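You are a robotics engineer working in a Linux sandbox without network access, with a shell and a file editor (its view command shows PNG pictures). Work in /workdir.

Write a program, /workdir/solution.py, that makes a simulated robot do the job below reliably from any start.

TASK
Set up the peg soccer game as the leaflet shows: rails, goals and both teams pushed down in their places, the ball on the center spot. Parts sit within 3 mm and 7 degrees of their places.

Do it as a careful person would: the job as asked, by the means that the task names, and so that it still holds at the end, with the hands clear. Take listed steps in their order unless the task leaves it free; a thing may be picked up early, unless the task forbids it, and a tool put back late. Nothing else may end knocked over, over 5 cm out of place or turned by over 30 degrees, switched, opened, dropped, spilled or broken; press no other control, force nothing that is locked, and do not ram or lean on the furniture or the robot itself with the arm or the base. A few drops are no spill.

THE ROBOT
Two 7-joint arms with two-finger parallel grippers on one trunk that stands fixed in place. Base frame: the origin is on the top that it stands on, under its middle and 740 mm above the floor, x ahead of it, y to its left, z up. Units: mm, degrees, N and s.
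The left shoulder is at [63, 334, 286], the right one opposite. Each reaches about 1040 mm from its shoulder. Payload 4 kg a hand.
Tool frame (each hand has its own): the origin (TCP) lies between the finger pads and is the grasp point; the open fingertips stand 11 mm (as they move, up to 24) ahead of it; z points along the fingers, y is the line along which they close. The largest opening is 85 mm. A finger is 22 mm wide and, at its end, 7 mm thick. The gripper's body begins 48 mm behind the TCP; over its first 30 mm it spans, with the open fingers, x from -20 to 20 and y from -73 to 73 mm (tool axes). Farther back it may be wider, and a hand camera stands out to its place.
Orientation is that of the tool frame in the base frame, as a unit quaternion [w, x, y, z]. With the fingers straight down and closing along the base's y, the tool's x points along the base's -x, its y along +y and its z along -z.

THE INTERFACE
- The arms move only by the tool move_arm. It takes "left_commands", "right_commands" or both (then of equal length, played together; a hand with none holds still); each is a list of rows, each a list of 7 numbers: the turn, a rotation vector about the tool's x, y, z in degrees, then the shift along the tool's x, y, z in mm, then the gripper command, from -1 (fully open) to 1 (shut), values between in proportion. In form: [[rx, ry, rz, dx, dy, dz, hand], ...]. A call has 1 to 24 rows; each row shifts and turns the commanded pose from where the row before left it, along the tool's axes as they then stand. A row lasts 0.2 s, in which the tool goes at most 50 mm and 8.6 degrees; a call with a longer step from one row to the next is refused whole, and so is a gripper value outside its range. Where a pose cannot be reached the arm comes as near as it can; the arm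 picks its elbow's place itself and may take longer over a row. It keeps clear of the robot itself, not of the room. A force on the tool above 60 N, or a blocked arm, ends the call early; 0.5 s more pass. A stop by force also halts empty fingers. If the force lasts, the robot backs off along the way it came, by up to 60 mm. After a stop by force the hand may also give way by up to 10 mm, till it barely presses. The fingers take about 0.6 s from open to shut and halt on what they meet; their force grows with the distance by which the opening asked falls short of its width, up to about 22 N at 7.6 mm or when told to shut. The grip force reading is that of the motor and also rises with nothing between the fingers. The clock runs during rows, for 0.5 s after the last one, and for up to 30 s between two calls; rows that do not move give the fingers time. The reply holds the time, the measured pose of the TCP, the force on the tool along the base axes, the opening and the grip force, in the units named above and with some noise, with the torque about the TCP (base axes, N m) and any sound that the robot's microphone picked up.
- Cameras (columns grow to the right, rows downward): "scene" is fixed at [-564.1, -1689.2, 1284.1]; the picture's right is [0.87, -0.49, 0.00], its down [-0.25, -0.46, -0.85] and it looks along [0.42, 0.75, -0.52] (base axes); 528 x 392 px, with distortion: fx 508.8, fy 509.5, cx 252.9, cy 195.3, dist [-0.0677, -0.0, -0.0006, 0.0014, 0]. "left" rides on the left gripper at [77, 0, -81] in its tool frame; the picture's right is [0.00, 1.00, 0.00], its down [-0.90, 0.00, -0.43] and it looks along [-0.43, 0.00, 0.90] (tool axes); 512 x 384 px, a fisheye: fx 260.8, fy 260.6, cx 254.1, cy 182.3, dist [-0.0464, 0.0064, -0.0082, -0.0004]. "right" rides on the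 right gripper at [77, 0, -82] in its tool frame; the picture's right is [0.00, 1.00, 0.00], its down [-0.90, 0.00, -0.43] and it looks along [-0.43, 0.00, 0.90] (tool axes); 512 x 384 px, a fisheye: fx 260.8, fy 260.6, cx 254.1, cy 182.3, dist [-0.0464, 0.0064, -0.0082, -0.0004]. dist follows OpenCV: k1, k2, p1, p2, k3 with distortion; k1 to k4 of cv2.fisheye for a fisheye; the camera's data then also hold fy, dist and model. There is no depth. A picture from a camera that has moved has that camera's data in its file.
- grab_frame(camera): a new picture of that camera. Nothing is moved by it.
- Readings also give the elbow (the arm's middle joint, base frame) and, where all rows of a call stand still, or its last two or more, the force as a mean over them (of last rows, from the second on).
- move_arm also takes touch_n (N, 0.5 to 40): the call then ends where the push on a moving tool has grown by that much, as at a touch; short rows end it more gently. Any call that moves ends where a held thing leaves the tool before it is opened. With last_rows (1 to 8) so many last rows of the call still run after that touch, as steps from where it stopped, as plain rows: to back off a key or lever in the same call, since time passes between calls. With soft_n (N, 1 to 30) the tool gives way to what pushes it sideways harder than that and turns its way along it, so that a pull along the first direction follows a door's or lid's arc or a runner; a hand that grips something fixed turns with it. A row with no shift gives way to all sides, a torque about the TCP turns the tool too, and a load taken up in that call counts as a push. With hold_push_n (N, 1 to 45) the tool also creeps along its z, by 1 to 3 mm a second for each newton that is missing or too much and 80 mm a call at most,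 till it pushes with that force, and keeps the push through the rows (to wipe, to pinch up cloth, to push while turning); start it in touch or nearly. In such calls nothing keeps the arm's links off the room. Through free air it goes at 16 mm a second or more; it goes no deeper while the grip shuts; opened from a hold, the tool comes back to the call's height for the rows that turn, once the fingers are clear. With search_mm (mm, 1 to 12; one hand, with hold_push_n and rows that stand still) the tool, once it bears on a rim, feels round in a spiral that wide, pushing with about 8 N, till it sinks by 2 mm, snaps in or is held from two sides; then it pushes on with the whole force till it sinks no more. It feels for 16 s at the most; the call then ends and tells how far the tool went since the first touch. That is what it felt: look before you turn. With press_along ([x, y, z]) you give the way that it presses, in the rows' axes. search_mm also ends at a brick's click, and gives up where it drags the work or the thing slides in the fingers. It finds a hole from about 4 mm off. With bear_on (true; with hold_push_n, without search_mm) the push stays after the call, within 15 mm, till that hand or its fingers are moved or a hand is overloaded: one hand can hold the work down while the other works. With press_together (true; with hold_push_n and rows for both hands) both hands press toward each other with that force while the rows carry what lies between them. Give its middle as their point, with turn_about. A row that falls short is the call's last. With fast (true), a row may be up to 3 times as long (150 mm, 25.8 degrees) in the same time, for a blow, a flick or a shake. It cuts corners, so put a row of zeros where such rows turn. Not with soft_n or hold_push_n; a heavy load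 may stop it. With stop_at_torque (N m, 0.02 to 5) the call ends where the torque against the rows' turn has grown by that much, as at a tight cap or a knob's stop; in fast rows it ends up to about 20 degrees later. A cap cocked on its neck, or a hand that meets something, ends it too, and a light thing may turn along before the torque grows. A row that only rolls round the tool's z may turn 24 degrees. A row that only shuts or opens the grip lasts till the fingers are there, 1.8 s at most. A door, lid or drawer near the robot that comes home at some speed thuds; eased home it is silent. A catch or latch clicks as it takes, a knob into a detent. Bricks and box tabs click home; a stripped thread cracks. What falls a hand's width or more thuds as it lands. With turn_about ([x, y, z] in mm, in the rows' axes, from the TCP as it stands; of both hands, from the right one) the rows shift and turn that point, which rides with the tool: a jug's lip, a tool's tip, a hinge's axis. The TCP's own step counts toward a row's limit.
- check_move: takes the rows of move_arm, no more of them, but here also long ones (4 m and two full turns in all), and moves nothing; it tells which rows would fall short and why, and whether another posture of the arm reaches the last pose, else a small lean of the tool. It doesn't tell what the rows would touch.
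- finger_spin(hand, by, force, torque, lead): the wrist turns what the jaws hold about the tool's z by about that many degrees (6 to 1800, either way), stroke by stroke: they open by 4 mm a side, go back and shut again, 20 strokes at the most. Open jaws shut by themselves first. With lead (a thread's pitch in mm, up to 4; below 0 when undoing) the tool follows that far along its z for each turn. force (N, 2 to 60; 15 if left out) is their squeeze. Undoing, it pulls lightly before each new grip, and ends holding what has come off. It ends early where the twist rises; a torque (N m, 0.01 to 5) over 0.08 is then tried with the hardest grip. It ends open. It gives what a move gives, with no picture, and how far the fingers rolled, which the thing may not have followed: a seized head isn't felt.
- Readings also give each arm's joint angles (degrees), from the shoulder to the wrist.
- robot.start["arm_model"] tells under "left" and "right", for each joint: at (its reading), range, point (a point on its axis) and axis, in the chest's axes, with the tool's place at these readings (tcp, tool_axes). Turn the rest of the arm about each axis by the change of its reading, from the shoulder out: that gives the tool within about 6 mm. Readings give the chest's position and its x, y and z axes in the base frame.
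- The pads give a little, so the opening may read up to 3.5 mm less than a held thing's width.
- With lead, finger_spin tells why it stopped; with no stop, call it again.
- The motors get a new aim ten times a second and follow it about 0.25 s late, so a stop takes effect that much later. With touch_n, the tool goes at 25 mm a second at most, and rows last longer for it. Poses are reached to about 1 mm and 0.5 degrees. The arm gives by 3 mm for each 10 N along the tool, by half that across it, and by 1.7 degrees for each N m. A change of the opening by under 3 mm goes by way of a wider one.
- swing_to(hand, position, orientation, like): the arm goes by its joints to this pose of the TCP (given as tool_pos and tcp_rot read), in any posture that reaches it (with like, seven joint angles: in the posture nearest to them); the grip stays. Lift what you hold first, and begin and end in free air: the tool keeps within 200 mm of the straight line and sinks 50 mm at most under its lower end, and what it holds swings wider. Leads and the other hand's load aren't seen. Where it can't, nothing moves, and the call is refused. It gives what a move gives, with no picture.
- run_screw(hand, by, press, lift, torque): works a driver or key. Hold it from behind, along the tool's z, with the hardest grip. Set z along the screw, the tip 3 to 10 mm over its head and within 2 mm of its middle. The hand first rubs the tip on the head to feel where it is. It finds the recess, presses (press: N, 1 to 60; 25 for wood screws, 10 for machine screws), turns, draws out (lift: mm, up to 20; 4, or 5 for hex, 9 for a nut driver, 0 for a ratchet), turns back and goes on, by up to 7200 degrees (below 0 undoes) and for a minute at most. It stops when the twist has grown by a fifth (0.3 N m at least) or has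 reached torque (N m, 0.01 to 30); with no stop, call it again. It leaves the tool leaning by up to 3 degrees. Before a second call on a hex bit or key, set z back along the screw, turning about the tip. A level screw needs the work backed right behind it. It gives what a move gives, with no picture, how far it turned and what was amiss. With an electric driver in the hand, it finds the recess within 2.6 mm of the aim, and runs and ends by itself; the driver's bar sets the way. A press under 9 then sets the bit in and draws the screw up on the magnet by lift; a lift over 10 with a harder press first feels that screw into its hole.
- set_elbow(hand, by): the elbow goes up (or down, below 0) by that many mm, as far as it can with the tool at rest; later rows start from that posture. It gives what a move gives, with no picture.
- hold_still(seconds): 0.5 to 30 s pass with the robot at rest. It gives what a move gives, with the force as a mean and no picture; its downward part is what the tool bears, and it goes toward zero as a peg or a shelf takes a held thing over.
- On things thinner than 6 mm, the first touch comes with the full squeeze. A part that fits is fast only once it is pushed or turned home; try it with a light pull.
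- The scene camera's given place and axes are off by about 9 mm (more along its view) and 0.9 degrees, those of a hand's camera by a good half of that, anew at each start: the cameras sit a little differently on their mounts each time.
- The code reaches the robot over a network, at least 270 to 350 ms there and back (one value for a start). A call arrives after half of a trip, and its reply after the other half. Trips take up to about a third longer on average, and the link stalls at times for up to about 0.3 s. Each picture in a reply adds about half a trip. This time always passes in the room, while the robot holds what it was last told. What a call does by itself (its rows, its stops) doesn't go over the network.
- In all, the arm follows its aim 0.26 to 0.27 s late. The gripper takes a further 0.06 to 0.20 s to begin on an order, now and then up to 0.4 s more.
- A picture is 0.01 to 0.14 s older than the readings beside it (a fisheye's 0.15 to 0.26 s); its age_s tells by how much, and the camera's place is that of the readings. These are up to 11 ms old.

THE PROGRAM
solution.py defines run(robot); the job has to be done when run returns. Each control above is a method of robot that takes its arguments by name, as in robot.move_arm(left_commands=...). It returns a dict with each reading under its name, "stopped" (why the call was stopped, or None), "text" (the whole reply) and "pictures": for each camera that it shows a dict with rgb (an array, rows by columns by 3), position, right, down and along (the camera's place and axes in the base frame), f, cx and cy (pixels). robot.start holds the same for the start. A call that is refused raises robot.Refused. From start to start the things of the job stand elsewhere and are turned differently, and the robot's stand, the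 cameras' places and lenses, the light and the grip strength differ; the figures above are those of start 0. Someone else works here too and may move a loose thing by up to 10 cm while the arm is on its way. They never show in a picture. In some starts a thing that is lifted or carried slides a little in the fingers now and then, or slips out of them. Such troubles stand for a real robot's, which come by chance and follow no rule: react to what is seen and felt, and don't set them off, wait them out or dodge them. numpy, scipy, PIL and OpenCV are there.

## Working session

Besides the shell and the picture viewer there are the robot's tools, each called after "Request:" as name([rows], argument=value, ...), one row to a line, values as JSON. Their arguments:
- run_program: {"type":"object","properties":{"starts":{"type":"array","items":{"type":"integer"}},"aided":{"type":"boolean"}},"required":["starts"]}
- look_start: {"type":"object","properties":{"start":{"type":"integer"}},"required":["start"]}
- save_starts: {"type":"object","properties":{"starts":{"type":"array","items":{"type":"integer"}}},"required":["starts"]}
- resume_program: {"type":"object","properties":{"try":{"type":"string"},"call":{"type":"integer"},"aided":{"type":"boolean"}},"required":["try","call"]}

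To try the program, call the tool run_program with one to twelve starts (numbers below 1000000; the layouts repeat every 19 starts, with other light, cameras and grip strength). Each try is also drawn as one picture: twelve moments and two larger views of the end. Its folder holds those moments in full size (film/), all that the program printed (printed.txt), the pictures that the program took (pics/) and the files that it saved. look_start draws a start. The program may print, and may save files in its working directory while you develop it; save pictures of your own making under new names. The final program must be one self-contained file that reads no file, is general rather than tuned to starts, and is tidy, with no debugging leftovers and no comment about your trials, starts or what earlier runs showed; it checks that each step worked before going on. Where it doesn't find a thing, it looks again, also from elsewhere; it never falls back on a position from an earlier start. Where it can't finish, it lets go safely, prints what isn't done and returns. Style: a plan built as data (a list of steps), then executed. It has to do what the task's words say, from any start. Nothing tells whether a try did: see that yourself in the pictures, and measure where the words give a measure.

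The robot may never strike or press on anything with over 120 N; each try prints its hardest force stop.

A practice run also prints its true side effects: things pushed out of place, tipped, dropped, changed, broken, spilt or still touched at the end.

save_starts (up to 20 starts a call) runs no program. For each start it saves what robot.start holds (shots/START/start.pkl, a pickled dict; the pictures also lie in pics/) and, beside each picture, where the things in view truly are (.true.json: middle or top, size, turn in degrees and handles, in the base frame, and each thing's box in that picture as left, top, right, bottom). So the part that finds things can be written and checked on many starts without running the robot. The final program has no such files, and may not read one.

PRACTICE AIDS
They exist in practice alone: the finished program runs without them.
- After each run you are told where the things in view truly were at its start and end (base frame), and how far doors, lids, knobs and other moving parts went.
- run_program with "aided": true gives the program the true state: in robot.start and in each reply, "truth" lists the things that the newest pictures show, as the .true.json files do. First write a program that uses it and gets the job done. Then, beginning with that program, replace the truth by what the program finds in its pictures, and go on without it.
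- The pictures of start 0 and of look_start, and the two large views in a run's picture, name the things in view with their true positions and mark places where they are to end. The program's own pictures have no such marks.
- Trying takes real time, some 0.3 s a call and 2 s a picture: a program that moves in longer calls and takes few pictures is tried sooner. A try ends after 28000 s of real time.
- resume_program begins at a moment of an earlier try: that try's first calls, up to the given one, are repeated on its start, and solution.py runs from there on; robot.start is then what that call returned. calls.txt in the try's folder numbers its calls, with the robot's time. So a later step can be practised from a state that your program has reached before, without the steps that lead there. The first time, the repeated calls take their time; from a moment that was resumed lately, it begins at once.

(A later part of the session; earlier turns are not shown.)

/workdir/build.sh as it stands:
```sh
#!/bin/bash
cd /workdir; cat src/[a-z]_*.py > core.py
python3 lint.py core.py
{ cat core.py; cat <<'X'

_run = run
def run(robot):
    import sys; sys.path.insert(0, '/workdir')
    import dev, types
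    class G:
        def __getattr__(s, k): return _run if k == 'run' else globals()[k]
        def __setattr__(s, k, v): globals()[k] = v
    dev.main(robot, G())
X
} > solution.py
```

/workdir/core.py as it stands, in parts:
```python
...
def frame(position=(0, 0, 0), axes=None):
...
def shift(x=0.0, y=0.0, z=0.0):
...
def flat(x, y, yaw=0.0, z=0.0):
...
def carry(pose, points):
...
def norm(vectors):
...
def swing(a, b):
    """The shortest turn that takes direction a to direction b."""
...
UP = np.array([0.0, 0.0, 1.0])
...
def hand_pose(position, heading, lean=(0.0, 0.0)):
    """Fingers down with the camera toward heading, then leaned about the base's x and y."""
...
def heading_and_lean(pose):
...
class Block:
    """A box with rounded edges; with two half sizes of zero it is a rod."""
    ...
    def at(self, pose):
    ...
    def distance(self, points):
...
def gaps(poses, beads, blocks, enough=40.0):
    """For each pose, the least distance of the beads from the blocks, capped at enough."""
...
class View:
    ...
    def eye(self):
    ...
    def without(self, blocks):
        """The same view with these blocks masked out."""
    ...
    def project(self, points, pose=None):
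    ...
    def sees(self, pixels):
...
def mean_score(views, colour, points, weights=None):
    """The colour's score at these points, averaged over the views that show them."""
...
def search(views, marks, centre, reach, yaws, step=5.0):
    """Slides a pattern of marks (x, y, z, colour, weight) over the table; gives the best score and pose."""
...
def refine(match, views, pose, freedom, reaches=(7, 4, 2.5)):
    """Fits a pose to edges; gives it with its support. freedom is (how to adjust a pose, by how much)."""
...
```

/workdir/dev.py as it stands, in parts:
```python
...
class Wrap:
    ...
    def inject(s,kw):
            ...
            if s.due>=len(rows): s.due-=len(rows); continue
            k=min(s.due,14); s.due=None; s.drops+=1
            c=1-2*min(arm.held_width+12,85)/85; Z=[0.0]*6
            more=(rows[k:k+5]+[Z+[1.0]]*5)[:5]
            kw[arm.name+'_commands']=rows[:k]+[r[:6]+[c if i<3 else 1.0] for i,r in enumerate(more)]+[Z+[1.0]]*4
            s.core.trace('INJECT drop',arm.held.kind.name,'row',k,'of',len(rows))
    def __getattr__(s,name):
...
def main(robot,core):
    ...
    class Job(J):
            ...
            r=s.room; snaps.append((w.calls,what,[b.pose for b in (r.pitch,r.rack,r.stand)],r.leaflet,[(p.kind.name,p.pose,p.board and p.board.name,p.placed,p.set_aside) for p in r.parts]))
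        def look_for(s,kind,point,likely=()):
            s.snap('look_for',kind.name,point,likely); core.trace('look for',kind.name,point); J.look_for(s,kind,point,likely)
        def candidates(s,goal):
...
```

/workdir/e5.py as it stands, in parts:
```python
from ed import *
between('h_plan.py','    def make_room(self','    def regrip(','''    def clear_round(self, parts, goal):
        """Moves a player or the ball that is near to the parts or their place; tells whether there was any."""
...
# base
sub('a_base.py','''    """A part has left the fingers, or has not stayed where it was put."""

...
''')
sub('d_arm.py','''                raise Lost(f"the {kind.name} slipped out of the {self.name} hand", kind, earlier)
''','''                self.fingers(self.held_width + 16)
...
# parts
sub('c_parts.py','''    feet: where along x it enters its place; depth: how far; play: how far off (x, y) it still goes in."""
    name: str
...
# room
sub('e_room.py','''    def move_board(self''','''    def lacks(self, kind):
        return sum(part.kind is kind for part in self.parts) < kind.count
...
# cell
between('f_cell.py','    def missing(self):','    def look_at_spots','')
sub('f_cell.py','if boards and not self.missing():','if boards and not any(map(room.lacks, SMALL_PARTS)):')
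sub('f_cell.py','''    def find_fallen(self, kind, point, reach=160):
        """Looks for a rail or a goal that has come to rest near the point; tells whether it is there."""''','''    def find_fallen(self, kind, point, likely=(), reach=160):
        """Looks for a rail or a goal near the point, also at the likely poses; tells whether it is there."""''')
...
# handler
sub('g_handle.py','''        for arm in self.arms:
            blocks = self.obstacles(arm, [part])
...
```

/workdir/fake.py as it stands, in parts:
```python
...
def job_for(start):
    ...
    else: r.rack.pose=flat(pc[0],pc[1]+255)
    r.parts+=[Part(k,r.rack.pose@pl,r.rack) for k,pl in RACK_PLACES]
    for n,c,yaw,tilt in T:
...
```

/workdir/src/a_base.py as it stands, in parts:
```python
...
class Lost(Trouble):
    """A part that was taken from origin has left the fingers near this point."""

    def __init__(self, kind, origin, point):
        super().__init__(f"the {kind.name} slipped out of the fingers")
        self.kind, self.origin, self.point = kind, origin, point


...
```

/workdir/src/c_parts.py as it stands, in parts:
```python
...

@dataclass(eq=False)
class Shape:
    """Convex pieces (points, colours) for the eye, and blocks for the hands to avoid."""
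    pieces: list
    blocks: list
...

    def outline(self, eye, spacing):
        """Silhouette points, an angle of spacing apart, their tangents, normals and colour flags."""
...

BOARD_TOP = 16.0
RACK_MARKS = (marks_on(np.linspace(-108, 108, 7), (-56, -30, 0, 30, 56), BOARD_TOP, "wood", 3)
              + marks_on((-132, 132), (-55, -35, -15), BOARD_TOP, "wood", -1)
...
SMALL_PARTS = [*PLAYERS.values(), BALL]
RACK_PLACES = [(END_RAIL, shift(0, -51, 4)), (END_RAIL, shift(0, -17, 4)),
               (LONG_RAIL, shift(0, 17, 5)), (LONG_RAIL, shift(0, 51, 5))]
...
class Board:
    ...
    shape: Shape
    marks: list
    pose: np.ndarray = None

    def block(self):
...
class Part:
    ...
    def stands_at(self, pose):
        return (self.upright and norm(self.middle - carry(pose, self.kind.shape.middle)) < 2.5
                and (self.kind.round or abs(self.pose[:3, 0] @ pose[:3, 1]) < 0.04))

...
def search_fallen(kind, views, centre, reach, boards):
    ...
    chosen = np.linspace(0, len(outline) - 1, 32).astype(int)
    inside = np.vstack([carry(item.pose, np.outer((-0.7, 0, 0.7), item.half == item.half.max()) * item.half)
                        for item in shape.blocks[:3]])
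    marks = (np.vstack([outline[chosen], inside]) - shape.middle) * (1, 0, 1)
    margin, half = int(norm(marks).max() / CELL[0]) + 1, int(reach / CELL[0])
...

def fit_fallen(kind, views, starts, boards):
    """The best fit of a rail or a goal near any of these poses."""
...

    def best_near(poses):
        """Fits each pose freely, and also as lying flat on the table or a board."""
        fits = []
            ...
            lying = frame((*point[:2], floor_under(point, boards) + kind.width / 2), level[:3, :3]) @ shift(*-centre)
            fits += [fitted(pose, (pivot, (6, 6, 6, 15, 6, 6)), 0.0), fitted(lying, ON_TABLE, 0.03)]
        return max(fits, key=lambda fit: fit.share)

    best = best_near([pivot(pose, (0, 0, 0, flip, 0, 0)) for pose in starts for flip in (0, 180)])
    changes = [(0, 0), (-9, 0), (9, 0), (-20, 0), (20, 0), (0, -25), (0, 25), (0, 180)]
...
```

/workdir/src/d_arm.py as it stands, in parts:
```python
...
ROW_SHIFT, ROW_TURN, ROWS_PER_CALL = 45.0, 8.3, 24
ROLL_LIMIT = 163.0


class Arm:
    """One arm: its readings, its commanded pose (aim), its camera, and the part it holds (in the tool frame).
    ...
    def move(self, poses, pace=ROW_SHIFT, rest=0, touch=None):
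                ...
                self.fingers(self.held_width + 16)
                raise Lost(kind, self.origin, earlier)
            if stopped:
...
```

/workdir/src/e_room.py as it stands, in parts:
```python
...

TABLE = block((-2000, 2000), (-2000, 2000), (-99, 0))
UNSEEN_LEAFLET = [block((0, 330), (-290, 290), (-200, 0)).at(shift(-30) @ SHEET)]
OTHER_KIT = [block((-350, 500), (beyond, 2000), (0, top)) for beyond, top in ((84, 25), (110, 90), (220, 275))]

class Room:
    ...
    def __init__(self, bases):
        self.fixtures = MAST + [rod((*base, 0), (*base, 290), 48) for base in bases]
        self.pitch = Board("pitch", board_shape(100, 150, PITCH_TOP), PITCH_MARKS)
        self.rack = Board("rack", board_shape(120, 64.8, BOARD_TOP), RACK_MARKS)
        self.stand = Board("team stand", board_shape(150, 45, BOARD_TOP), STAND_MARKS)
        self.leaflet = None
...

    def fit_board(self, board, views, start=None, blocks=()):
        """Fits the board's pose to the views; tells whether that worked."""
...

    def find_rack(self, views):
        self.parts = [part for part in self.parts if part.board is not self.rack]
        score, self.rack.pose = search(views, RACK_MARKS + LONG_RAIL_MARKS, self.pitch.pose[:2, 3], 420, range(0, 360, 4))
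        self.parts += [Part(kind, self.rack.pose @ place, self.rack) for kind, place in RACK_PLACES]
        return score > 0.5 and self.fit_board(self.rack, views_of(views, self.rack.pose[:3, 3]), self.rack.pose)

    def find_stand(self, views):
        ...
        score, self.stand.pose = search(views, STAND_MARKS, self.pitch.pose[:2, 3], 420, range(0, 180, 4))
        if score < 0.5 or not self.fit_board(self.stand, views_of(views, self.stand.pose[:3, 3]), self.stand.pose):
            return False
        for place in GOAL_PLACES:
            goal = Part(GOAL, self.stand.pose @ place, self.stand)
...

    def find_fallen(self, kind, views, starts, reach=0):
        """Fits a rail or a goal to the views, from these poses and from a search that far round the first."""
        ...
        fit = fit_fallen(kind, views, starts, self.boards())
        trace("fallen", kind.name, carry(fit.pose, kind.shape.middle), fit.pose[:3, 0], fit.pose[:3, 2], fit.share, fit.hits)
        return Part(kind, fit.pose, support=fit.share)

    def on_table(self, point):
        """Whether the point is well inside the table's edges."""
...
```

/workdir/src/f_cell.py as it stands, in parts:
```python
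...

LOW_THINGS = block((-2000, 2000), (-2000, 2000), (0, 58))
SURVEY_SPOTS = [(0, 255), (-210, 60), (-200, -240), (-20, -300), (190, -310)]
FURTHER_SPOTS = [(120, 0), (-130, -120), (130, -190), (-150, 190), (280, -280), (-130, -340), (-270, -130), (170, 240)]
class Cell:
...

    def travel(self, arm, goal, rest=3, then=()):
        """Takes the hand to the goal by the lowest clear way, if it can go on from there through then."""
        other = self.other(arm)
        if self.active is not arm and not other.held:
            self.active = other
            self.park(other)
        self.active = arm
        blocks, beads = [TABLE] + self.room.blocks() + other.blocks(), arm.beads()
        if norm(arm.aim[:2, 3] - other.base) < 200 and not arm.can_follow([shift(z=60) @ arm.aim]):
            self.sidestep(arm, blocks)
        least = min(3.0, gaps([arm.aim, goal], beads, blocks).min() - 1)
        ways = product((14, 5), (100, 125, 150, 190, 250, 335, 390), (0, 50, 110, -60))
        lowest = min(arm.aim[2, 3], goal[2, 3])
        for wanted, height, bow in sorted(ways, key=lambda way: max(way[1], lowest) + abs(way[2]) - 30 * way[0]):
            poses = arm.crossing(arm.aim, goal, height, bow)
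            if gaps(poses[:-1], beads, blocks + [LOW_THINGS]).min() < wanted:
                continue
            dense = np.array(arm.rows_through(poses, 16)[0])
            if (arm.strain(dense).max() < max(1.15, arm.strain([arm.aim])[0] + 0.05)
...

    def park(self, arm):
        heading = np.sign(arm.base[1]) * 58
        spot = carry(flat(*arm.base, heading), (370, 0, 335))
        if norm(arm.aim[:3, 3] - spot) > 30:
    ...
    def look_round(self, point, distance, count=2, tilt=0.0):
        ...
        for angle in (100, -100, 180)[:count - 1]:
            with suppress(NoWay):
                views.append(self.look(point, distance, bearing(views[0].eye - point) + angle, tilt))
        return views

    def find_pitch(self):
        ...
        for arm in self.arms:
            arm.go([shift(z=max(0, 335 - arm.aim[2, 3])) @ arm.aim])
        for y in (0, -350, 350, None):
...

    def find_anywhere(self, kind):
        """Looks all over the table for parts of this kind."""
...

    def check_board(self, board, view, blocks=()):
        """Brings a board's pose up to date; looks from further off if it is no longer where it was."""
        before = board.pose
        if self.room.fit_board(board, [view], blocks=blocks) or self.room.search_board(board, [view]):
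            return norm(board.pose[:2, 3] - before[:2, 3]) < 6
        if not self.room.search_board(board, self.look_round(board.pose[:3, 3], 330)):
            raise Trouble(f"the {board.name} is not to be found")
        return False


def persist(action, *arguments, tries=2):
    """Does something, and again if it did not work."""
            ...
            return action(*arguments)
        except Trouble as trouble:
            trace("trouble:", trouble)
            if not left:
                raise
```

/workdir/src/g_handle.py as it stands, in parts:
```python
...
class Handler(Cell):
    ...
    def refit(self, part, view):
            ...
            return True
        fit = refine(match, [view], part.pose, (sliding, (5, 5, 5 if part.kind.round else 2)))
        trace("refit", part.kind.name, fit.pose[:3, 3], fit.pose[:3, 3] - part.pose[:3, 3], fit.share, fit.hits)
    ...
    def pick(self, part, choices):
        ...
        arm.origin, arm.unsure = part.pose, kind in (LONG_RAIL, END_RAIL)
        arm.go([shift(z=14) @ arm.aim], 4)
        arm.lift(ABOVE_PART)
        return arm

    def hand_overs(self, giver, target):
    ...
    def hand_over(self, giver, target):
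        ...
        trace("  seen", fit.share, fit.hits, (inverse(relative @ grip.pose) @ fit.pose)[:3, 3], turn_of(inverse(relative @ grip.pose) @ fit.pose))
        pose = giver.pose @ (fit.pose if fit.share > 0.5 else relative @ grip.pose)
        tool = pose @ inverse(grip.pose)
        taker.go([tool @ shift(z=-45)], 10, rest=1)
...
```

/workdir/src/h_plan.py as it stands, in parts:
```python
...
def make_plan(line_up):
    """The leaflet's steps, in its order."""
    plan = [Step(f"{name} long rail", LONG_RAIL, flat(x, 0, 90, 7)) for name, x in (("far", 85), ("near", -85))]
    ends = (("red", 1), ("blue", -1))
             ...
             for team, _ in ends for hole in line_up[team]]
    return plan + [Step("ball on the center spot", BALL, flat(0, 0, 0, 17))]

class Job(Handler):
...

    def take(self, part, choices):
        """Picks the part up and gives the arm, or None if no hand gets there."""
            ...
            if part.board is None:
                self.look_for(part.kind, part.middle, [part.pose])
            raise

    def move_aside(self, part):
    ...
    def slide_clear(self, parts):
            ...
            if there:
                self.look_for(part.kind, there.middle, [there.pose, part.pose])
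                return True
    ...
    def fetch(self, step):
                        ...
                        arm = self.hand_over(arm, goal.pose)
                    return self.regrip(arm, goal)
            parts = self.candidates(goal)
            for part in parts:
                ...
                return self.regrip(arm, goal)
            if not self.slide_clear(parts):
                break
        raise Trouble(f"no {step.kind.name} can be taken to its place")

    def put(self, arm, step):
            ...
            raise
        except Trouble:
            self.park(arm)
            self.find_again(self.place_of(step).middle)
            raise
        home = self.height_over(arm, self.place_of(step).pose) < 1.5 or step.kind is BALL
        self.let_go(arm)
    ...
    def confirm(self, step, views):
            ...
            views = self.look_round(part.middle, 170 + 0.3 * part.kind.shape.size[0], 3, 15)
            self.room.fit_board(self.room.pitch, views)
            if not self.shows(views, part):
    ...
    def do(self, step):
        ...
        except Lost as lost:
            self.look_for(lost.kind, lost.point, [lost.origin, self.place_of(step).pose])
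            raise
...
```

View /workdir/v/a.png

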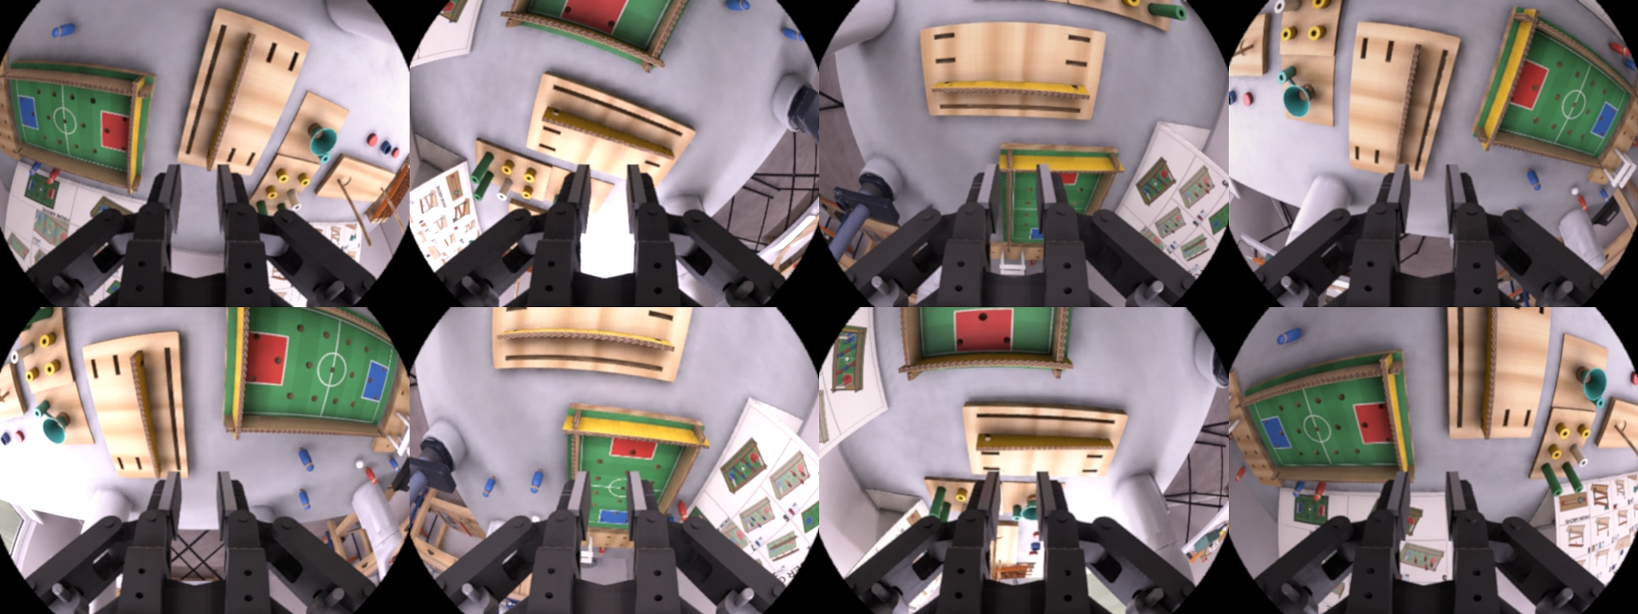

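```bash
cd /workdir && cat > e6.py <<'EOF'
from ed import *
between('c_parts.py','def fit_fallen(','    def best_near(','''def fit_fallen(kind, views, starts, boards, slots):
    """The best fit of a rail or a goal near any of these poses; it can be sunk in a board only at the slots."""
    match = kind.shape.matcher(boards)
    centre = kind.shape.middle if kind is GOAL else kind.shape.blocks[0].pose[:3, 3]
    pivot, beads = about(centre), Part(kind, np.eye(4)).beads()
    slots = [item.at(slot) for slot in slots for item in kind.shape.blocks]

    def fitted(pose, freedom, bonus):
        fit = refine(match, views, pose, freedom)
        points = carry(fit.pose, beads[:, :3])
        sunk = beads[:, 3] - np.min([item.distance(points) for item in [TABLE, *boards]], 0)
        sunk = np.min([sunk, *(item.distance(points) + beads[:, 3] for item in slots)], 0).max()
        colour = mean_score(views, kind.colour, carry(fit.pose, kind.shape.inside())).mean()
        fit.share *= fit.hits / (fit.hits + 30)
        fit.share += bonus + 0.1 * min(colour - 0.5, 0) - 0.04 * np.clip(sunk - 2, 0, 8)
        return fit

''')
sub('c_parts.py','''            fits += [fitted(pose, (pivot, (6, 6, 6, 15, 6, 6)), 0.0), fitted(lying, ON_TABLE, 0.03)]
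''','''            upright = frame(point, swing(pose[:3, 2], np.copysign(UP, pose[2, 2]))[:3, :3] @ pose[:3, :3]) @ shift(*-centre)
            fits += [fitted(pose, (pivot, (6, 6, 6, 15, 6, 6)), 0.0), fitted(lying, ON_TABLE, 0.03)]
            if abs(pose[2, 2]) > 0.9:
                fits.append(fitted(upright, (pivot, (6, 6, 6, 0.2, 6, 6)), 0.03))
''')
sub('c_parts.py','''        """Fits each pose freely, and also as lying flat on the table or a board."""''','''        """Fits each pose freely, and also as lying flat and as standing on its edge."""''')
sub('c_parts.py','''    inside = np.vstack([carry(item.pose, np.outer((-0.7, 0, 0.7), item.half == item.half.max()) * item.half)
                        for item in shape.blocks[:3]])
''','''    inside = shape.inside()
''')
sub('c_parts.py','''    def outline(self, eye''','''    def inside(self):
        """Points along the middles of its main blocks."""
        return np.vstack([carry(item.pose, np.outer((-0.7, 0, 0.7), item.half == item.half.max()) * item.half)
                          for item in self.blocks[:3]])

    def outline(self, eye''')
sub('e_room.py','''TABLE = block((-2000, 2000), (-2000, 2000), (-99, 0))
''','')
sub('c_parts.py','''BOARD_TOP = 16.0
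''','''TABLE = block((-2000, 2000), (-2000, 2000), (-99, 0))
BOARD_TOP = 16.0
''')
between('e_room.py','    def find_fallen(','        trace("fallen"','''    def lines(self):
        """Thin blocks along the boards' edges and the rack's long slots, which could pass for a rail's edges."""
        lines = [block((-100, 100), (y - 3, y + 3), (BOARD_TOP, BOARD_TOP)).at(self.rack.pose) for y in (-51, -17)]
        for item, way, z in product(self.boards(), ((1, 0), (-1, 0), (0, 1), (0, -1)), (-1, 1)):
            side = np.array([*way, z])
            lines.append(Block(item.pose @ shift(*side * item.half), item.half * (side == 0)))
        return lines

    def find_fallen(self, kind, views, starts, slots, reach):
        """Fits a rail or a goal to the views, from these poses and from a search that far round the first."""
        known = [item for part in self.parts for item in part.blocks()] + self.fixtures + self.lines()
        views = [view.without(known) for view in views]
        point = carry(starts[0], kind.shape.middle)
        starts = starts + [slot for slot in slots if norm(slot[:2, 3] - point[:2]) < reach]
        starts += search_fallen(kind, views, point, reach, self.boards())
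        fit = fit_fallen(kind, views, starts, self.boards(), slots)
''')
EOF
python3 e6.py; ./build.sh; cat > t6.py <<'EOF'
import sys,time
from offs import *
from mont import mont
def cases(runs):
    for run in runs:
        views,extra,log=load('runs/'+run)
        for s in extra['snaps']:
            if s[1][0]=='look_for' and not KINDS[s[1][1]].round:
                yield run,s,[v for v in views if v.index>s[0]][:8]
ims=[]
for run,s,vs in cases(sys.argv[2:]):
    room=room_of(s); kind=KINDS[s[1][1]]; room.parts=[p for p in room.parts if p.kind is not kind or p.board]
    point=np.array([*s[1][2][:2],20]); slots=list(s[1][3]); t=time.time()
    print('##',run,s[0],kind.name,point)
    p=room.find_fallen(kind,vs[:4],[shift(*point)],slots,160)
    q=room.find_fallen(kind,vs[4:],[p.pose],slots,40) if all(v.sees(v.project(p.middle)) for v in vs[4:]) else None
    print('   time',time.time()-t)
    if q is None: q=p; vs=vs[:4]*2
    for v in vs[4:7]:
        f=f'v/{sys.argv[1]}{len(ims)}.png'; im=draw(v,kind.shape,q.pose,room.boards(),scale=2); c=(v.project(q.middle)*2).astype(int); im=np.pad(im,((300,300),(300,300),(0,0)))[c[1]+100:c[1]+500,c[0]+30:c[0]+570]; save(f,im); ims.append(f)
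mont(ims,f'v/{sys.argv[1]}.png',3,0.8)
EOF
timeout 570 python3 t6.py a 015_start12 015_start0 015_start3 > v/a.txt 2>&1 & timeout 570 python3 t6.py b 015_start10 015_start5 > v/b.txt 2>&1; wait; cat v/a.txt v/b.txt
```

```text
attr? other T 627
## 015_start12 101 long rail [345.79  27.6   20.  ]
 fallen long rail [339.22 -43.25  47.13] [ 0.97 -0.22  0.11] [-0.12 -0.02  0.99] 0.82 331
 fallen long rail [339.73 -43.13  47.72] [-0.97  0.22 -0.11] [-0.12 -0.02  0.99] 0.82 395
   time 60.147380352020264
## 015_start12 208 end rail [293.37 165.58  20.  ]
 fallen end rail [276.56 197.5   25.35] [-1.   -0.01 -0.06] [-0.06 -0.    1.  ] 0.69 126
   time 25.13059949874878
## 015_start12 272 end rail [322.71 166.44  20.  ]
 fallen end rail [308.75 185.04  45.08] [-1.   -0.03 -0.08] [ 0.01  0.88 -0.47] 0.45 117
 fallen end rail [316.73 184.6   46.35] [-1.   -0.04 -0.06] [-0.01  0.9  -0.43] 0.57 215
   time 48.020042419433594
## 015_start0 144 long rail [296.35  -6.11  20.  ]
 fallen long rail [285.26  -6.03  39.15] [ 0.19 -0.98  0.  ] [0. 0. 1.] 0.74 269
 fallen long rail [285.07  -6.01  39.38] [ 0.19 -0.98  0.  ] [0.01 0.   1.  ] 0.81 280
   time 73.75845742225647
## 015_start3 266 goal [ 366.35 -120.78   20.  ]
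 fallen goal [ 364.77 -118.91   41.62] [1.   0.01 0.  ] [-0.  0.  1.] 0.78 248
 fallen goal [ 364.68 -119.16   41.87] [1.   0.   0.01] [-0.01 -0.    1.  ] 0.80 260
   time 31.819560289382935
## 015_start10 108 long rail [304.68 294.96  20.  ]
 fallen long rail [305.06 296.44  25.35] [-0.99  0.1  -0.  ] [0.02 0.17 0.99] 0.65 136
 fallen long rail [305.33 295.27  25.24] [-0.99  0.1   0.  ] [0. 0. 1.] 0.71 133
   time 61.67629146575928
## 015_start10 207 long rail [279.6   -5.17  20.  ]
 fallen long rail [280.05  -8.97  53.95] [ 0.03 -0.99  0.16] [0.05 0.16 0.99] 0.66 209
 fallen long rail [280.2   -8.41  54.66] [ 0.03 -0.99  0.16] [0.08 0.16 0.98] 0.71 259
   time 65.65063285827637
## 015_start5 192 end rail [362.99 -96.51  20.  ]
 fallen end rail [361.48 -92.29  34.41] [0.37 0.93 0.  ] [-0. -0.  1.] 0.85 533
 fallen end rail [361.57 -92.31  34.13] [0.36 0.93 0.  ] [ 0.01 -0.01  1.  ] 0.77 502
   time 47.63321781158447
## 015_start5 230 end rail [379.88 -46.42  20.  ]
 fallen end rail [361.74 -90.01  34.31] [ 0.36  0.93 -0.  ] [ 0. -0.  1.] 0.79 509
 fallen end rail [361.51 -89.77  34.3 ] [0.36 0.93 0.  ] [ 0.01 -0.01  1.  ] 0.78 510
   time 51.38398885726929
```

```bash
cd /workdir && cat > t7.py <<'EOF'
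import pickle,glob,numpy as np
for run in sorted(glob.glob('runs/014_*')+glob.glob('runs/015_*')):
    log,extra=pickle.load(open(run+'/log.pkl','rb'))
    z=[];one=[]
    for n,kw,r in log:
        if n!='move_arm' or 'touch_n' in kw: continue
        h='left' if 'left_commands' in kw else 'right'
        if h+'_mean force' in r:
            k=0
            for row in kw[h+'_commands'][::-1]:
                if any(abs(x)>1e-9 for x in row[:6]): break
                k+=1
            (z if k>=3 else one).append(r[h+'_mean force'][2])
    print(run,len(z),np.round([np.mean(z),np.std(z),np.min(z)],2),len(one),np.round([np.median(one),np.percentile(one,[2,16,84])[0],np.percentile(one,16),np.percentile(one,84)],2))
EOF
python3 t7.py; grep -h "board rack" runs/01[45]_*/trace.txt | awk '{print $(NF-1)}' | sort -n | awk '{a[NR]=$1} END{print a[1],a[2],a[3],a[int(NR*.1)],a[int(NR/2)],a[NR]}';  grep -h "board team" runs/01[45]_*/trace.txt | awk '{print $(NF-1)}' | sort -n | awk '{a[NR]=$1} END{print a[1],a[2],a[3],a[int(NR*.1)],a[int(NR/2)],a[NR]}';  grep -h "board pitch" runs/01[45]_*/trace.txt | awk '{print $(NF-1)}' | sort -n | awk '{a[NR]=$1} END{print a[1],a[2],a[3],a[int(NR*.1)],a[int(NR/2)],a[NR]}'
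```

```text
runs/014_start1 75 [-0.13  0.22 -0.69] 94 [ 0.1  -0.4  -0.14  0.29]
runs/014_start12 107 [-0.08  0.2  -0.73] 57 [ 0.05 -0.3  -0.12  0.32]
runs/014_start14 67 [-0.1   0.21 -0.6 ] 71 [ 0.05 -0.38 -0.08  0.28]
runs/014_start16 77 [-0.12  0.23 -0.67] 89 [ 0.01 -0.3  -0.13  0.24]
runs/014_start18 62 [-0.18  0.26 -0.97] 93 [ 0.07 -0.3  -0.15  0.33]
runs/014_start2 60 [-0.19  0.23 -0.7 ] 96 [ 0.1  -0.31 -0.13  0.27]
runs/014_start4 62 [-0.16  0.22 -0.68] 98 [ 0.04 -0.45 -0.12  0.26]
runs/014_start5 102 [-0.07  0.2  -0.65] 63 [ 0.05 -0.4  -0.21  0.3 ]
runs/014_start6 37 [-0.05  0.24 -0.52] 22 [-0.06 -0.29 -0.23  0.3 ]
runs/014_start7 58 [-0.17  0.17 -0.52] 93 [ 0.07 -0.33 -0.1   0.29]
runs/014_start8 58 [-0.2   0.24 -0.84] 92 [ 0.09 -0.32 -0.1   0.27]
runs/014_start9 78 [-0.02  0.21 -0.72] 10 [ 0.1  -0.23 -0.03  0.39]
runs/015_start0 65 [-0.12  0.23 -0.65] 40 [ 0.1  -0.44 -0.12  0.33]
runs/015_start10 74 [ 0.21  1.75 -2.39] 32 [ 0.05 -1.09 -0.2   0.31]
runs/015_start12 68 [-0.04  0.2  -0.55] 28 [ 0.02 -0.51 -0.18  0.21]
runs/015_start3 59 [-0.1   0.22 -0.68] 43 [ 0.08 -0.4  -0.1   0.33]
runs/015_start5 68 [-0.1   0.23 -0.7 ] 44 [ 0.09 -0.43 -0.08  0.31]
runs/015_start9 20 [-0.11  0.24 -0.59] 6 [ 0.3  -0.04 -0.04  0.52]
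0.65 0.66 0.67 0.72 0.84 0.99
0.69 0.71 0.72 0.72 0.98 1.00
0.05 0.52 0.54 0.77 0.88 1.00
```

```bash
cd /workdir && cat >> offs.py <<'EOF'
class Dummy:
    class Refused(Exception): pass
    def __init__(s,start): s.start=start
    def check_move(s,**k): s.checks=getattr(s,'checks',0)+1; return {'text':'ok'}
def job_at(log,extra,i,cls=None):
    """a Job with the arms as after call i and the room of the last snapshot before"""
    j=(cls or Job)(Dummy(log[0][2]))
    room_of([s for s in extra['snaps'] if s[0]<=i][-1],j.room)
    for a in j.arms:
        for n,kw,r in log[:i+1]:
            if a.name+'_tool_pos' in r and n!='grab_frame': a.note(r)
        a.aim=a.pose; a.mount=extra['mounts'][a.name]
    return j
EOF
cat > t8.py <<'EOF'
from offs import *
views,extra,log=load('runs/015_start9')
j=job_at(log,extra,86); L,R=j.arms
R.held=Part(LONG_RAIL,LONG_RAIL.grips[0].pose); j.room.parts.remove(j.room.loose(LONG_RAIL)[0])
print(heading_and_lean(L.aim),L.strain([L.aim]))
blocks=[TABLE]+j.room.blocks()+R.blocks()
heading=58; spot=carry(flat(*L.base,heading),(370,0,335)); goal=hand_pose(spot,heading+np.clip(L.roll_of(L.aim),-90,90))
for height in (100,335,390):
  for bow in (0,50,110,-60):
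    poses=L.crossing(L.aim,goal,height,bow); dense=np.array(L.rows_through(poses,16)[0])
    g=gaps(dense,L.beads(),blocks)
    print(height,bow,gaps(poses[:-1],L.beads(),blocks).min(),L.strain(dense).max(),g.min(),dense[g.argmin()][:3,3],[k for k,b in enumerate(blocks) if gaps(dense,L.beads(),[b]).min()<5],len(blocks))
EOF
python3 t8.py
```

```text
(np.float64(74.91739359955581), array([-33.74,   9.2 ])) [0.08]
100 0 -3.4471336658332348 0.07986807553302241 -4.247242658683831 [490.59 141.81 293.1 ] [60] 90
100 50 -3.4471336658332348 0.07986807553302241 -5.040138584168574 [443.82 138.25 292.3 ] [60] 90
100 110 -5.825824836997128 0.07986807553302241 -5.825824836997128 [389.52 138.63 291.49] [60] 90
100 -60 -3.4471336658332348 0.07986807553302241 -4.105038714036823 [546.81 131.86 293.1 ] [57, 60] 90
335 0 -15.170092769539947 0.07986807553302241 -15.170092769539904 [ 312.  -281.9  335. ] [83] 90
335 50 -15.170092769539947 0.07986807553302241 -15.170092769539904 [ 312.  -281.9  335. ] [83] 90
335 110 -15.170092769539947 0.07986807553302241 -15.170092769539904 [ 312.  -281.9  335. ] [83] 90
335 -60 -15.170092769539947 0.07986807553302241 -15.170092769539904 [ 312.  -281.9  335. ] [57, 83] 90
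390 0 21.2675287856081 0.3464317339760221 -15.149090515819777 [ 312.   -281.9   327.45] [83] 90
390 50 21.2675287856081 0.2643130848230676 -15.149090515819777 [ 312.   -281.9   327.45] [83] 90
390 110 21.2675287856081 0.22676449229905923 -15.149090515819777 [ 312.   -281.9   327.45] [83] 90
390 -60 0.7182793384924437 0.5323749119891069 -15.149090515819777 [ 312.   -281.9   327.45] [57, 83] 90
```

```bash
cd /workdir && cat > e7.py <<'EOF'
from ed import *
# boards
between('e_room.py','    def fit_board(','    def find_rack(','''    def fit_board(self, board, views, start, freedom, blocks=()):
        inside = [part for part in self.parts if part.board is board]
        if board is self.pitch:
            blocks = [*blocks, *(item for part in self.parts for item in part.blocks())]
            match = partial(match_pitch, blocks=blocks)
        else:
            pieces = [(carry(inverse(board.pose) @ part.pose, points), colours)
                      for part in inside for points, colours in part.kind.shape.pieces]
            others = [item for part in self.parts if part not in inside for item in part.blocks()]
            match = Shape(board.shape.pieces + pieces, []).matcher([*blocks, *others])
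        fit = refine(match, views, start, freedom)
        trace("board", board.name, fit.pose[:2, 3], bearing(fit.pose[:3, 0]), fit.share, fit.hits)
        return fit

    def update_board(self, board, views, blocks=(), freedom=(sliding, (2, 2, 1.5))):
        """Fits the board's pose to the views, searching for it if it has been moved; tells whether that worked."""
        fit = self.fit_board(board, views, board.pose, freedom, blocks)
        if fit.share < 0.65:
            yaws = bearing(board.pose[:3, 0]) + np.arange(-45, 46, 3)
            start = search(views, board.marks, board.pose[:2, 3], 140, yaws, 3.0)[1]
            moved = self.fit_board(board, views, start, ON_TABLE, blocks)
            if moved.share > max(fit.share + 0.1, 0.55) and moved.hits > fit.hits:
                fit = moved
        if fit.share < 0.45 or fit.hits < 40:
            return False
        self.move_board(board, fit.pose)
        return True

    def update_boards(self, views, point):
        """Brings the poses of the boards near the point up to date."""
        for board in (self.pitch, self.rack, self.stand):
            if board.block().distance(point) < 80:
                self.update_board(board, views)

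''')
sub('e_room.py','self.fit_board(self.rack, views_of(views, self.rack.pose[:3, 3]), self.rack.pose)','self.update_board(self.rack, views_of(views, self.rack.pose[:3, 3]), (), ON_TABLE)')
sub('e_room.py','self.fit_board(self.stand, views_of(views, self.stand.pose[:3, 3]), self.stand.pose)','self.update_board(self.stand, views_of(views, self.stand.pose[:3, 3]), (), ON_TABLE)')
between('e_room.py','    def find_fallen(','    def on_table(','''    def find_fallen(self, kind, views, start, places, reach):
        """Finds a rail or a goal within reach of a pose; it may have dropped into a slot or one of the places."""
        point = carry(start, kind.shape.middle)
        self.update_boards(views, point)
        slots = [Part(kind, self.rack.pose @ place, self.rack) for other, place in RACK_PLACES if other is kind]
        slots += [Part(kind, self.stand.pose @ place, self.stand) for place in GOAL_PLACES if kind is GOAL]
        slots += [Part(kind, self.pitch.pose @ place) for place in places]
        slots = [slot for slot in slots if norm(slot.middle - point) < reach + 40
                 and not any(part.stands_at(slot.pose) for part in self.parts)]
        known = [item for part in self.parts for item in part.blocks()] + self.fixtures + self.lines()
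        views = [view.without(known) for view in views]
        starts = [start, *search_fallen(kind, views, point, reach, self.boards())]
        fit = fit_fallen(kind, views, starts, self.boards(), [slot.pose for slot in slots])
        trace("fallen", kind.name, carry(fit.pose, kind.shape.middle), fit.pose[:3, 0], fit.pose[:3, 2], fit.share, fit.hits)
        part = Part(kind, fit.pose)
        part = next((slot for slot in slots if part.stands_at(slot.pose)), part)
        part.support = fit.share
        return part

''')
sub('c_parts.py','''    """The best fit of a rail or a goal near any of these poses; it can be sunk in a board only at the slots."""''','''    """The best fit of a rail or a goal near any of the starts or slots; only at a slot can it be sunk in a board."""''')
sub('c_parts.py','''    slots = [item.at(slot) for slot in slots for item in kind.shape.blocks]
''','''    hollows = [item.at(slot) for slot in slots for item in kind.shape.blocks]
''')
sub('c_parts.py','beads[:, 3] for item in slots)','beads[:, 3] for item in hollows)')
sub('c_parts.py','''for pose in starts for flip in (0, 180)])''','''for pose in starts for flip in (0, 180)] + slots)''')
sub('c_parts.py','''        return (self.upright and norm(self.middle - carry(pose, self.kind.shape.middle)) < 2.5
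                and (self.kind.round or abs(self.pose[:3, 0] @ pose[:3, 1]) < 0.04))''','''        return (self.upright and norm(self.middle - carry(pose, self.kind.shape.middle)) < 2.5
                and (self.kind.round or abs(self.pose[:3, 0] @ pose[:3, 0]) > np.cos(np.radians(1.5))))''')
between('f_cell.py','    def find_fallen(','    def find_anywhere','''    def find_fallen(self, kind, point, places=(), reach=160):
        """Looks for a rail or a goal near the point, which may be in one of these places; tells whether it is there."""
        point = np.array([point[0], point[1], 20.0])
        views = self.look_round(point, 1.2 * reach + 90, 4, 10)
        part = self.room.find_fallen(kind, views, shift(*point), places, reach)
        if part.support > 0.35:
            nearer = self.look_round(part.middle, 150 + 0.3 * kind.shape.size[0], 4, 15)
            part = self.room.find_fallen(kind, nearer, part.pose, places, 40)
            views += nearer
        if part.support < 0.58:
            return False
        self.room.parts.append(part)
        self.room.find_small_parts(views, part.middle, reach)
        return True

''')
between('f_cell.py','    def check_board(','def persist','''    def check_board(self, board, view, blocks=()):
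        """Brings a board's pose up to date, from further off if need be; tells whether it is where it was."""
        before = board.pose
        if self.room.update_board(board, [view], blocks):
            return norm(board.pose[:2, 3] - before[:2, 3]) < 6
        if not self.room.update_board(board, self.look_round(board.pose[:3, 3], 330)):
            raise Trouble(f"the {board.name} is not to be found")
        return False


''')
between('f_cell.py','    def travel(','    def park(','''    def travel(self, arm, goal, rest=3, then=()):
        """Takes the hand to the goal, if it can go on from there through then."""
        other = self.other(arm)
        if self.active is not arm and not other.held:
            self.active = other
            self.park(other)
        self.active = arm
        blocks = [TABLE] + self.room.blocks() + other.blocks()
        poses = arm.route(goal, then, blocks) or (arm.step_out(blocks) and arm.route(goal, then, blocks))
        if not poses:
            raise NoWay(f"the {arm.name} hand finds no clear way")
        if poses[-2][2, 3] > goal[2, 3] + 5:
            arm.go(poses[:-1], rest=1)
            arm.go([goal], 20, rest=rest)
        else:
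            arm.go(poses, rest=rest)

''')
sub('f_cell.py','''LOW_THINGS = block((-2000, 2000), (-2000, 2000), (0, 58))
''','')
sub('d_arm.py','''ROLL_LIMIT = 163.0
''','''ROLL_LIMIT = 163.0
SAFE_HEIGHT = 335.0
LOW_THINGS = block((-2000, 2000), (-2000, 2000), (0, 58))
''')
open('src/d_arm.py','a').write('''
    def route(self, goal, then, blocks):
        """The lowest clear way to the goal from which the hand can go on through then; None if there is none."""
        beads = self.beads()
        least = min(3.0, gaps([self.aim, goal], beads, blocks).min() - 1)
        ways = product((14, 5), (100, 125, 150, 190, 250, SAFE_HEIGHT, 390), (0, 50, 110, -60))
        lowest = min(self.aim[2, 3], goal[2, 3])
        for wanted, height, bow in sorted(ways, key=lambda way: max(way[1], lowest) + abs(way[2]) - 30 * way[0]):
            poses = self.crossing(self.aim, goal, height, bow)
            if gaps(poses[:-1], beads, blocks + [LOW_THINGS]).min() < wanted:
                continue
            dense = np.array(self.rows_through(poses, 16)[0])
            if (self.strain(dense).max() < max(1.15, self.strain([self.aim])[0] + 0.05)
                    and gaps(dense, beads, blocks).min() >= least):
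                if self.can_follow([*poses, *then]):
                    return poses
                if not self.can_follow([*self.crossing(self.aim, goal, SAFE_HEIGHT, 0), *then]):
                    break
        return None

    def step_out(self, blocks):
        """If the hand is not free to rise, takes it sideways to where it is; tells whether it has moved."""
        beads, home = self.beads(), bearing(self.base - self.aim[:2, 3])
        least = min(3.0, gaps([self.aim], beads, blocks)[0] - 1)
        for length, angle in [(0, 0), *product((50, 100, 150), (0, 45, -45, 90, -90, 135, -135))]:
            aside = shift(*carry(turn(z=home + angle), (length, 0, 0))) @ self.aim
            way = [aside, shift(z=max(SAFE_HEIGHT - aside[2, 3], 0)) @ aside]
            if gaps(self.rows_through(way, 12)[0], beads, blocks).min() >= least and self.can_follow(way):
                if length:
                    self.go([aside], 20, rest=1)
                return length > 0
        return False
''')
sub('f_cell.py','(370, 0, 335))','(370, 0, SAFE_HEIGHT))')
sub('f_cell.py','max(0, 335 - arm.aim[2, 3])','max(0, SAFE_HEIGHT - arm.aim[2, 3])')
# lost
sub('a_base.py','''    """A part that was taken from origin has left the fingers near this point."""

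    def __init__(self, kind, origin, point):
        super().__init__(f"the {kind.name} slipped out of the fingers")
        self.kind, self.origin, self.point = kind, origin, point
''','''    """A part has left the fingers near this point."""

    def __init__(self, kind, point):
        super().__init__(f"the {kind.name} slipped out of the fingers")
        self.kind, self.point = kind, point
''')
sub('d_arm.py','raise Lost(kind, self.origin, earlier)','raise Lost(kind, earlier)')
# handler
sub('g_handle.py','(sliding, (5, 5, 5 if part.kind.round else 2)))','(sliding, (5, 5, 5) if part.kind.round else (0.4, 0.4, 0.3)))')
sub('g_handle.py','''        arm.go([shift(z=14) @ arm.aim], 4)
        arm.lift(ABOVE_PART)
        return arm
''','''        for height, pace in ((14, 4), (ABOVE_PART, 15)):
            arm.go([shift(z=height) @ arm.aim], pace, rest=3)
            if arm.force[2] < -1.3:
                arm.move([part.pose @ inverse(arm.held.pose)], 3, touch=6)
                self.let_go(arm)
                self.room.parts.append(part)
                raise Moved(f"something heavier came up with the {kind.name}")
        return arm
''')
sub('g_handle.py','''        pose = giver.pose @ (fit.pose if fit.share > 0.5 else relative @ grip.pose)
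''','''        if fit.share < 0.5:
            self.show(giver)
            raise Trouble(f"the {held.kind.name} was not held as it was thought to be")
        pose = giver.pose @ fit.pose
''')
# plan
between('h_plan.py','    def look_for(','    def take(','''    def look_for(self, kind, point):
        """Finds a part that has got away near the point."""
        if kind.round:
            self.find_again(point, 200)
        else:
            self.room.parts = [part for part in self.room.parts if part.kind is not kind or part.board]
            self.find_fallen(kind, point)
        if self.room.lacks(kind):
            self.find_anywhere(kind)

''')
sub('h_plan.py','self.look_for(part.kind, part.middle, [part.pose])\n            raise\n','self.look_for(part.kind, part.middle)\n            raise\n')
sub('h_plan.py','self.look_for(part.kind, there.middle, [there.pose, part.pose])','self.look_for(part.kind, there.middle)')
sub('h_plan.py','self.look_for(part.kind, part.middle, [part.pose])','self.look_for(part.kind, part.middle)')
sub('h_plan.py','self.look_for(lost.kind, lost.point, [lost.origin, self.place_of(step).pose])','self.look_for(lost.kind, lost.point)')
sub('h_plan.py','''                    with suppress(NoWay):
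                        arm = self.hand_over(arm, goal.pose)
                    return self.regrip(arm, goal)
''','''                    return self.regrip(arm, goal)
''')
sub('h_plan.py','''            if not self.slide_clear(parts):
                break
''','''            if not self.slide_clear(parts):
                self.look_for(step.kind, parts[0].middle)
                break
''')
sub('h_plan.py','''        except Trouble:
            self.park(arm)
            self.find_again(self.place_of(step).middle)
            raise
''','''        except Trouble as trouble:
            if isinstance(trouble, NoWay) and not step.kind.round:
                self.hand_over(arm, self.place_of(step).pose)
            else:
                self.park(arm)
                self.find_again(self.place_of(step).middle)
            raise
''')
s=open('src/h_plan.py').read().replace('self.room.fit_board(self.room.pitch,','self.room.update_board(self.room.pitch,'); open('src/h_plan.py','w').write(s)
# the places of rails and goals are fixed by the pitch
sub('f_cell.py','''point, places=(), reach=160):
        """Looks for a rail or a goal near the point, which may be in one of these places; tells whether it is there."""''','''point, reach=160):
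        """Looks for a rail or a goal near the point; tells whether it is there."""''')
sub('f_cell.py','shift(*point), places, reach)','shift(*point), reach)')
sub('f_cell.py','part.pose, places, 40)','part.pose, 40)')
sub('e_room.py','''start, places, reach):
        """Finds a rail or a goal within reach of a pose; it may have dropped into a slot or one of the places."""''','''start, reach):
        """Finds a rail or a goal within reach of a pose; it may also have dropped into one of its slots."""''')
between('e_room.py','        slots = [Part(kind, self.rack.pose @ place','        slots = [slot for slot','''        slots = [Part(kind, board.pose @ place, None if board is self.pitch else board)
                 for board in (self.pitch, self.rack, self.stand) for place in board.slots.get(kind, ())]
''')
between('c_parts.py','RACK_PLACES = ','''

@dataclass(eq=False)
class Board''','''PITCH_SLOTS = {LONG_RAIL: {"far": flat(85, 0, 90, 7), "near": flat(-85, 0, 90, 7)},
               END_RAIL: {"red end's": shift(0, 134, 18), "blue end's": shift(0, -134, 18)},
               GOAL: {"red": shift(0, 115, 6), "blue": shift(0, -115, 6)}}
RACK_SLOTS = {END_RAIL: [shift(0, -51, 4), shift(0, -17, 4)], LONG_RAIL: [shift(0, 17, 5), shift(0, 51, 5)]}
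STAND_SLOTS = {GOAL: [shift(x, y, 4) for x in (-75, 75) for y in (-24, 24)]}
''')
sub('c_parts.py','''PITCH_SLOTS = {LONG_RAIL: {"far": flat(85, 0, 90, 7), "near": flat(-85, 0, 90, 7)},
               END_RAIL: {"red end's": shift(0, 134, 18), "blue end's": shift(0, -134, 18)},
               GOAL: {"red": shift(0, 115, 6), "blue": shift(0, -115, 6)}}
''','''PITCH_SLOTS = {LONG_RAIL: [flat(85, 0, 90, 7), flat(-85, 0, 90, 7)],
               END_RAIL: [shift(0, 134, 18), shift(0, -134, 18)], GOAL: [shift(0, 115, 6), shift(0, -115, 6)]}
''')
sub('c_parts.py','''    marks: list
    pose''','''    marks: list
    slots: dict
    pose''')
sub('e_room.py','PITCH_TOP), PITCH_MARKS)','PITCH_TOP), PITCH_MARKS, PITCH_SLOTS)')
sub('e_room.py','BOARD_TOP), RACK_MARKS)','BOARD_TOP), RACK_MARKS, RACK_SLOTS)')
sub('e_room.py','BOARD_TOP), STAND_MARKS)','BOARD_TOP), STAND_MARKS, STAND_SLOTS)')
sub('e_room.py','self.rack) for kind, place in RACK_PLACES]','self.rack) for kind in RACK_SLOTS for place in RACK_SLOTS[kind]]')
sub('e_room.py','for place in GOAL_PLACES:','for place in STAND_SLOTS[GOAL]:')
between('h_plan.py','    plan = [Step(f"{name} long rail"','    return plan +','''    sides = {LONG_RAIL: ("far side", "near side"), END_RAIL: ("red end", "blue end"), GOAL: ("red end", "blue end")}
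    plan = [Step(f"{kind.name} at the {side}", kind, place)
            for kind in sides for side, place in zip(sides[kind], PITCH_SLOTS[kind])]
    plan += [Step(f"{team} player at {hole}", PLAYERS[team], flat(*hole, 0, 7))
             for team in ("red", "blue") for hole in line_up[team]]
''')
sub('/workdir/dev.py','''        def look_for(s,kind,point,likely=()):
            s.snap('look_for',kind.name,point,likely); core.trace('look for',kind.name,point); J.look_for(s,kind,point,likely)''','''        def look_for(s,kind,point):
            s.snap('look_for',kind.name,point); core.trace('look for',kind.name,point); J.look_for(s,kind,point)''')
sub('/workdir/t6.py','vs[:4],[shift(*point)],slots,160)','vs[:4],shift(*point),160)')
sub('/workdir/t6.py','vs[4:],[p.pose],slots,40)','vs[4:],p.pose,40)')
sub('/workdir/t6.py',' slots=list(s[1][3]);','')
sub('/workdir/fake.py','for k,pl in RACK_PLACES]','for k in RACK_SLOTS for pl in RACK_SLOTS[k]]')
EOF
python3 e7.py && ./build.sh; timeout 570 python3 t6.py a 015_start12 015_start3 > v/a.txt 2>&1 & timeout 570 python3 t6.py b 015_start10 > v/b.txt 2>&1; wait; cat v/a.txt v/b.txt
```

```text
attr? other T 627
## 015_start12 101 long rail [345.79  27.6   20.  ]
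 board pitch [365.23 -55.21] 0.11 0.78 1100
 fallen long rail [339.22 -43.25  47.13] [ 0.97 -0.22  0.11] [-0.12 -0.02  0.99] 0.82 331
 board pitch [365.1  -55.16] 0.13 0.80 1242
 fallen long rail [339.73 -43.13  47.73] [-0.97  0.22 -0.11] [-0.12 -0.02  0.99] 0.83 397
   time 63.776854276657104
## 015_start12 208 end rail [293.37 165.58  20.  ]
 board pitch [365.91 -55.16] 0.16 0.77 701
 board rack [276.91 215.06] 0.53 0.87 457
 fallen end rail [277.46 200.31  19.86] [1.   0.01 0.06] [-0.07  0.05  1.  ] 0.67 89
   time 25.11961817741394
## 015_start12 272 end rail [322.71 166.44  20.  ]
 board pitch [365.45 -55.73] 0.07 0.79 839
 board rack [278.44 213.33] 2.18 0.55 285
 board rack [316.93 214.79] 2.16 0.89 480
 fallen end rail [326.64 185.19  44.97] [-1.   -0.04 -0.07] [-0.07 -0.    1.  ] 0.58 213
 board rack [316.94 215.1 ] 2.07 0.92 422
 fallen end rail [317.4  197.65  25.96] [-1.   -0.04 -0.06] [-0.06 -0.    1.  ] 0.82 278
   time 54.83766436576843
## 015_start3 266 goal [ 366.35 -120.78   20.  ]
 board pitch [364.    -4.73] 0.40 0.74 917
 board team stand [ 365.19 -234.92] 0.27 0.74 277
 fallen goal [ 364.47 -118.97   41.76] [ 1.    0.01 -0.01] [0.01 0.   1.  ] 0.79 250
 board pitch [363.88  -4.7 ] 0.40 0.79 910
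 board team stand [ 365.43 -234.88] 0.26 0.74 202
 fallen goal [ 364.75 -119.15   41.87] [-1.   -0.   -0.01] [-0.01 -0.    1.  ] 0.80 259
   time 33.105124711990356
## 015_start10 108 long rail [304.68 294.96  20.  ]
 board rack [299.58 244.09] -5.78 0.77 484
 fallen long rail [305.51 296.42  25.63] [ 0.99 -0.1   0.  ] [0.02 0.17 0.98] 0.64 134
 board rack [299.8  244.18] -5.87 0.76 460
 fallen long rail [305.55 295.28  25.17] [ 0.99 -0.1  -0.  ] [0. 0. 1.] 0.72 128
   time 63.851675510406494
## 015_start10 207 long rail [279.6   -5.17  20.  ]
 board pitch [364.66  -4.68] 0.42 0.62 952
 board pitch [364.66  -4.68] 0.42 0.62 952
 fallen long rail [280.06  -9.03  53.94] [ 0.03 -0.99  0.16] [0.05 0.16 0.99] 0.64 203
 board pitch [364.66  -4.55] 0.46 0.59 895
 board pitch [364.66  -4.55] 0.47 0.59 894
 fallen long rail [280.2   -8.37  54.67] [ 0.03 -0.99  0.16] [0.08 0.16 0.98] 0.71 260
   time 65.87716484069824
```

```bash
cd /workdir && python3 - <<'EOF'
from ed import *
sub('/workdir/dev.py','''            kw[arm.name+'_commands']=rows[:k]+[r[:6]''','''            tip=[[8.0*s.rng.choice([-1,1])]+Z[:5]+[1.0]]*3 if arm.aim[2,3]>95 and s.rng.random()<s.cfg.get('tip',0) else []
            if tip: more=[Z+[1.0]]*5
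            kw[arm.name+'_commands']=rows[:k]+tip+[r[:6]''')
sub('/workdir/dev.py',"k=min(s.due,14)","k=min(s.due,11)")
sub('/workdir/dev.py',"'of',len(rows))","'of',len(rows),'tipped'*bool(tip))")
sub('/workdir/dev.py',"arm.held_width+12","arm.held_width+22")
EOF
echo "dict(rail=0.35,goal=0.6,most=2,tip=0.8,seed=1,steps=range(6))" > inject.txt && ./build.sh
```

```text
attr? other T 627
```

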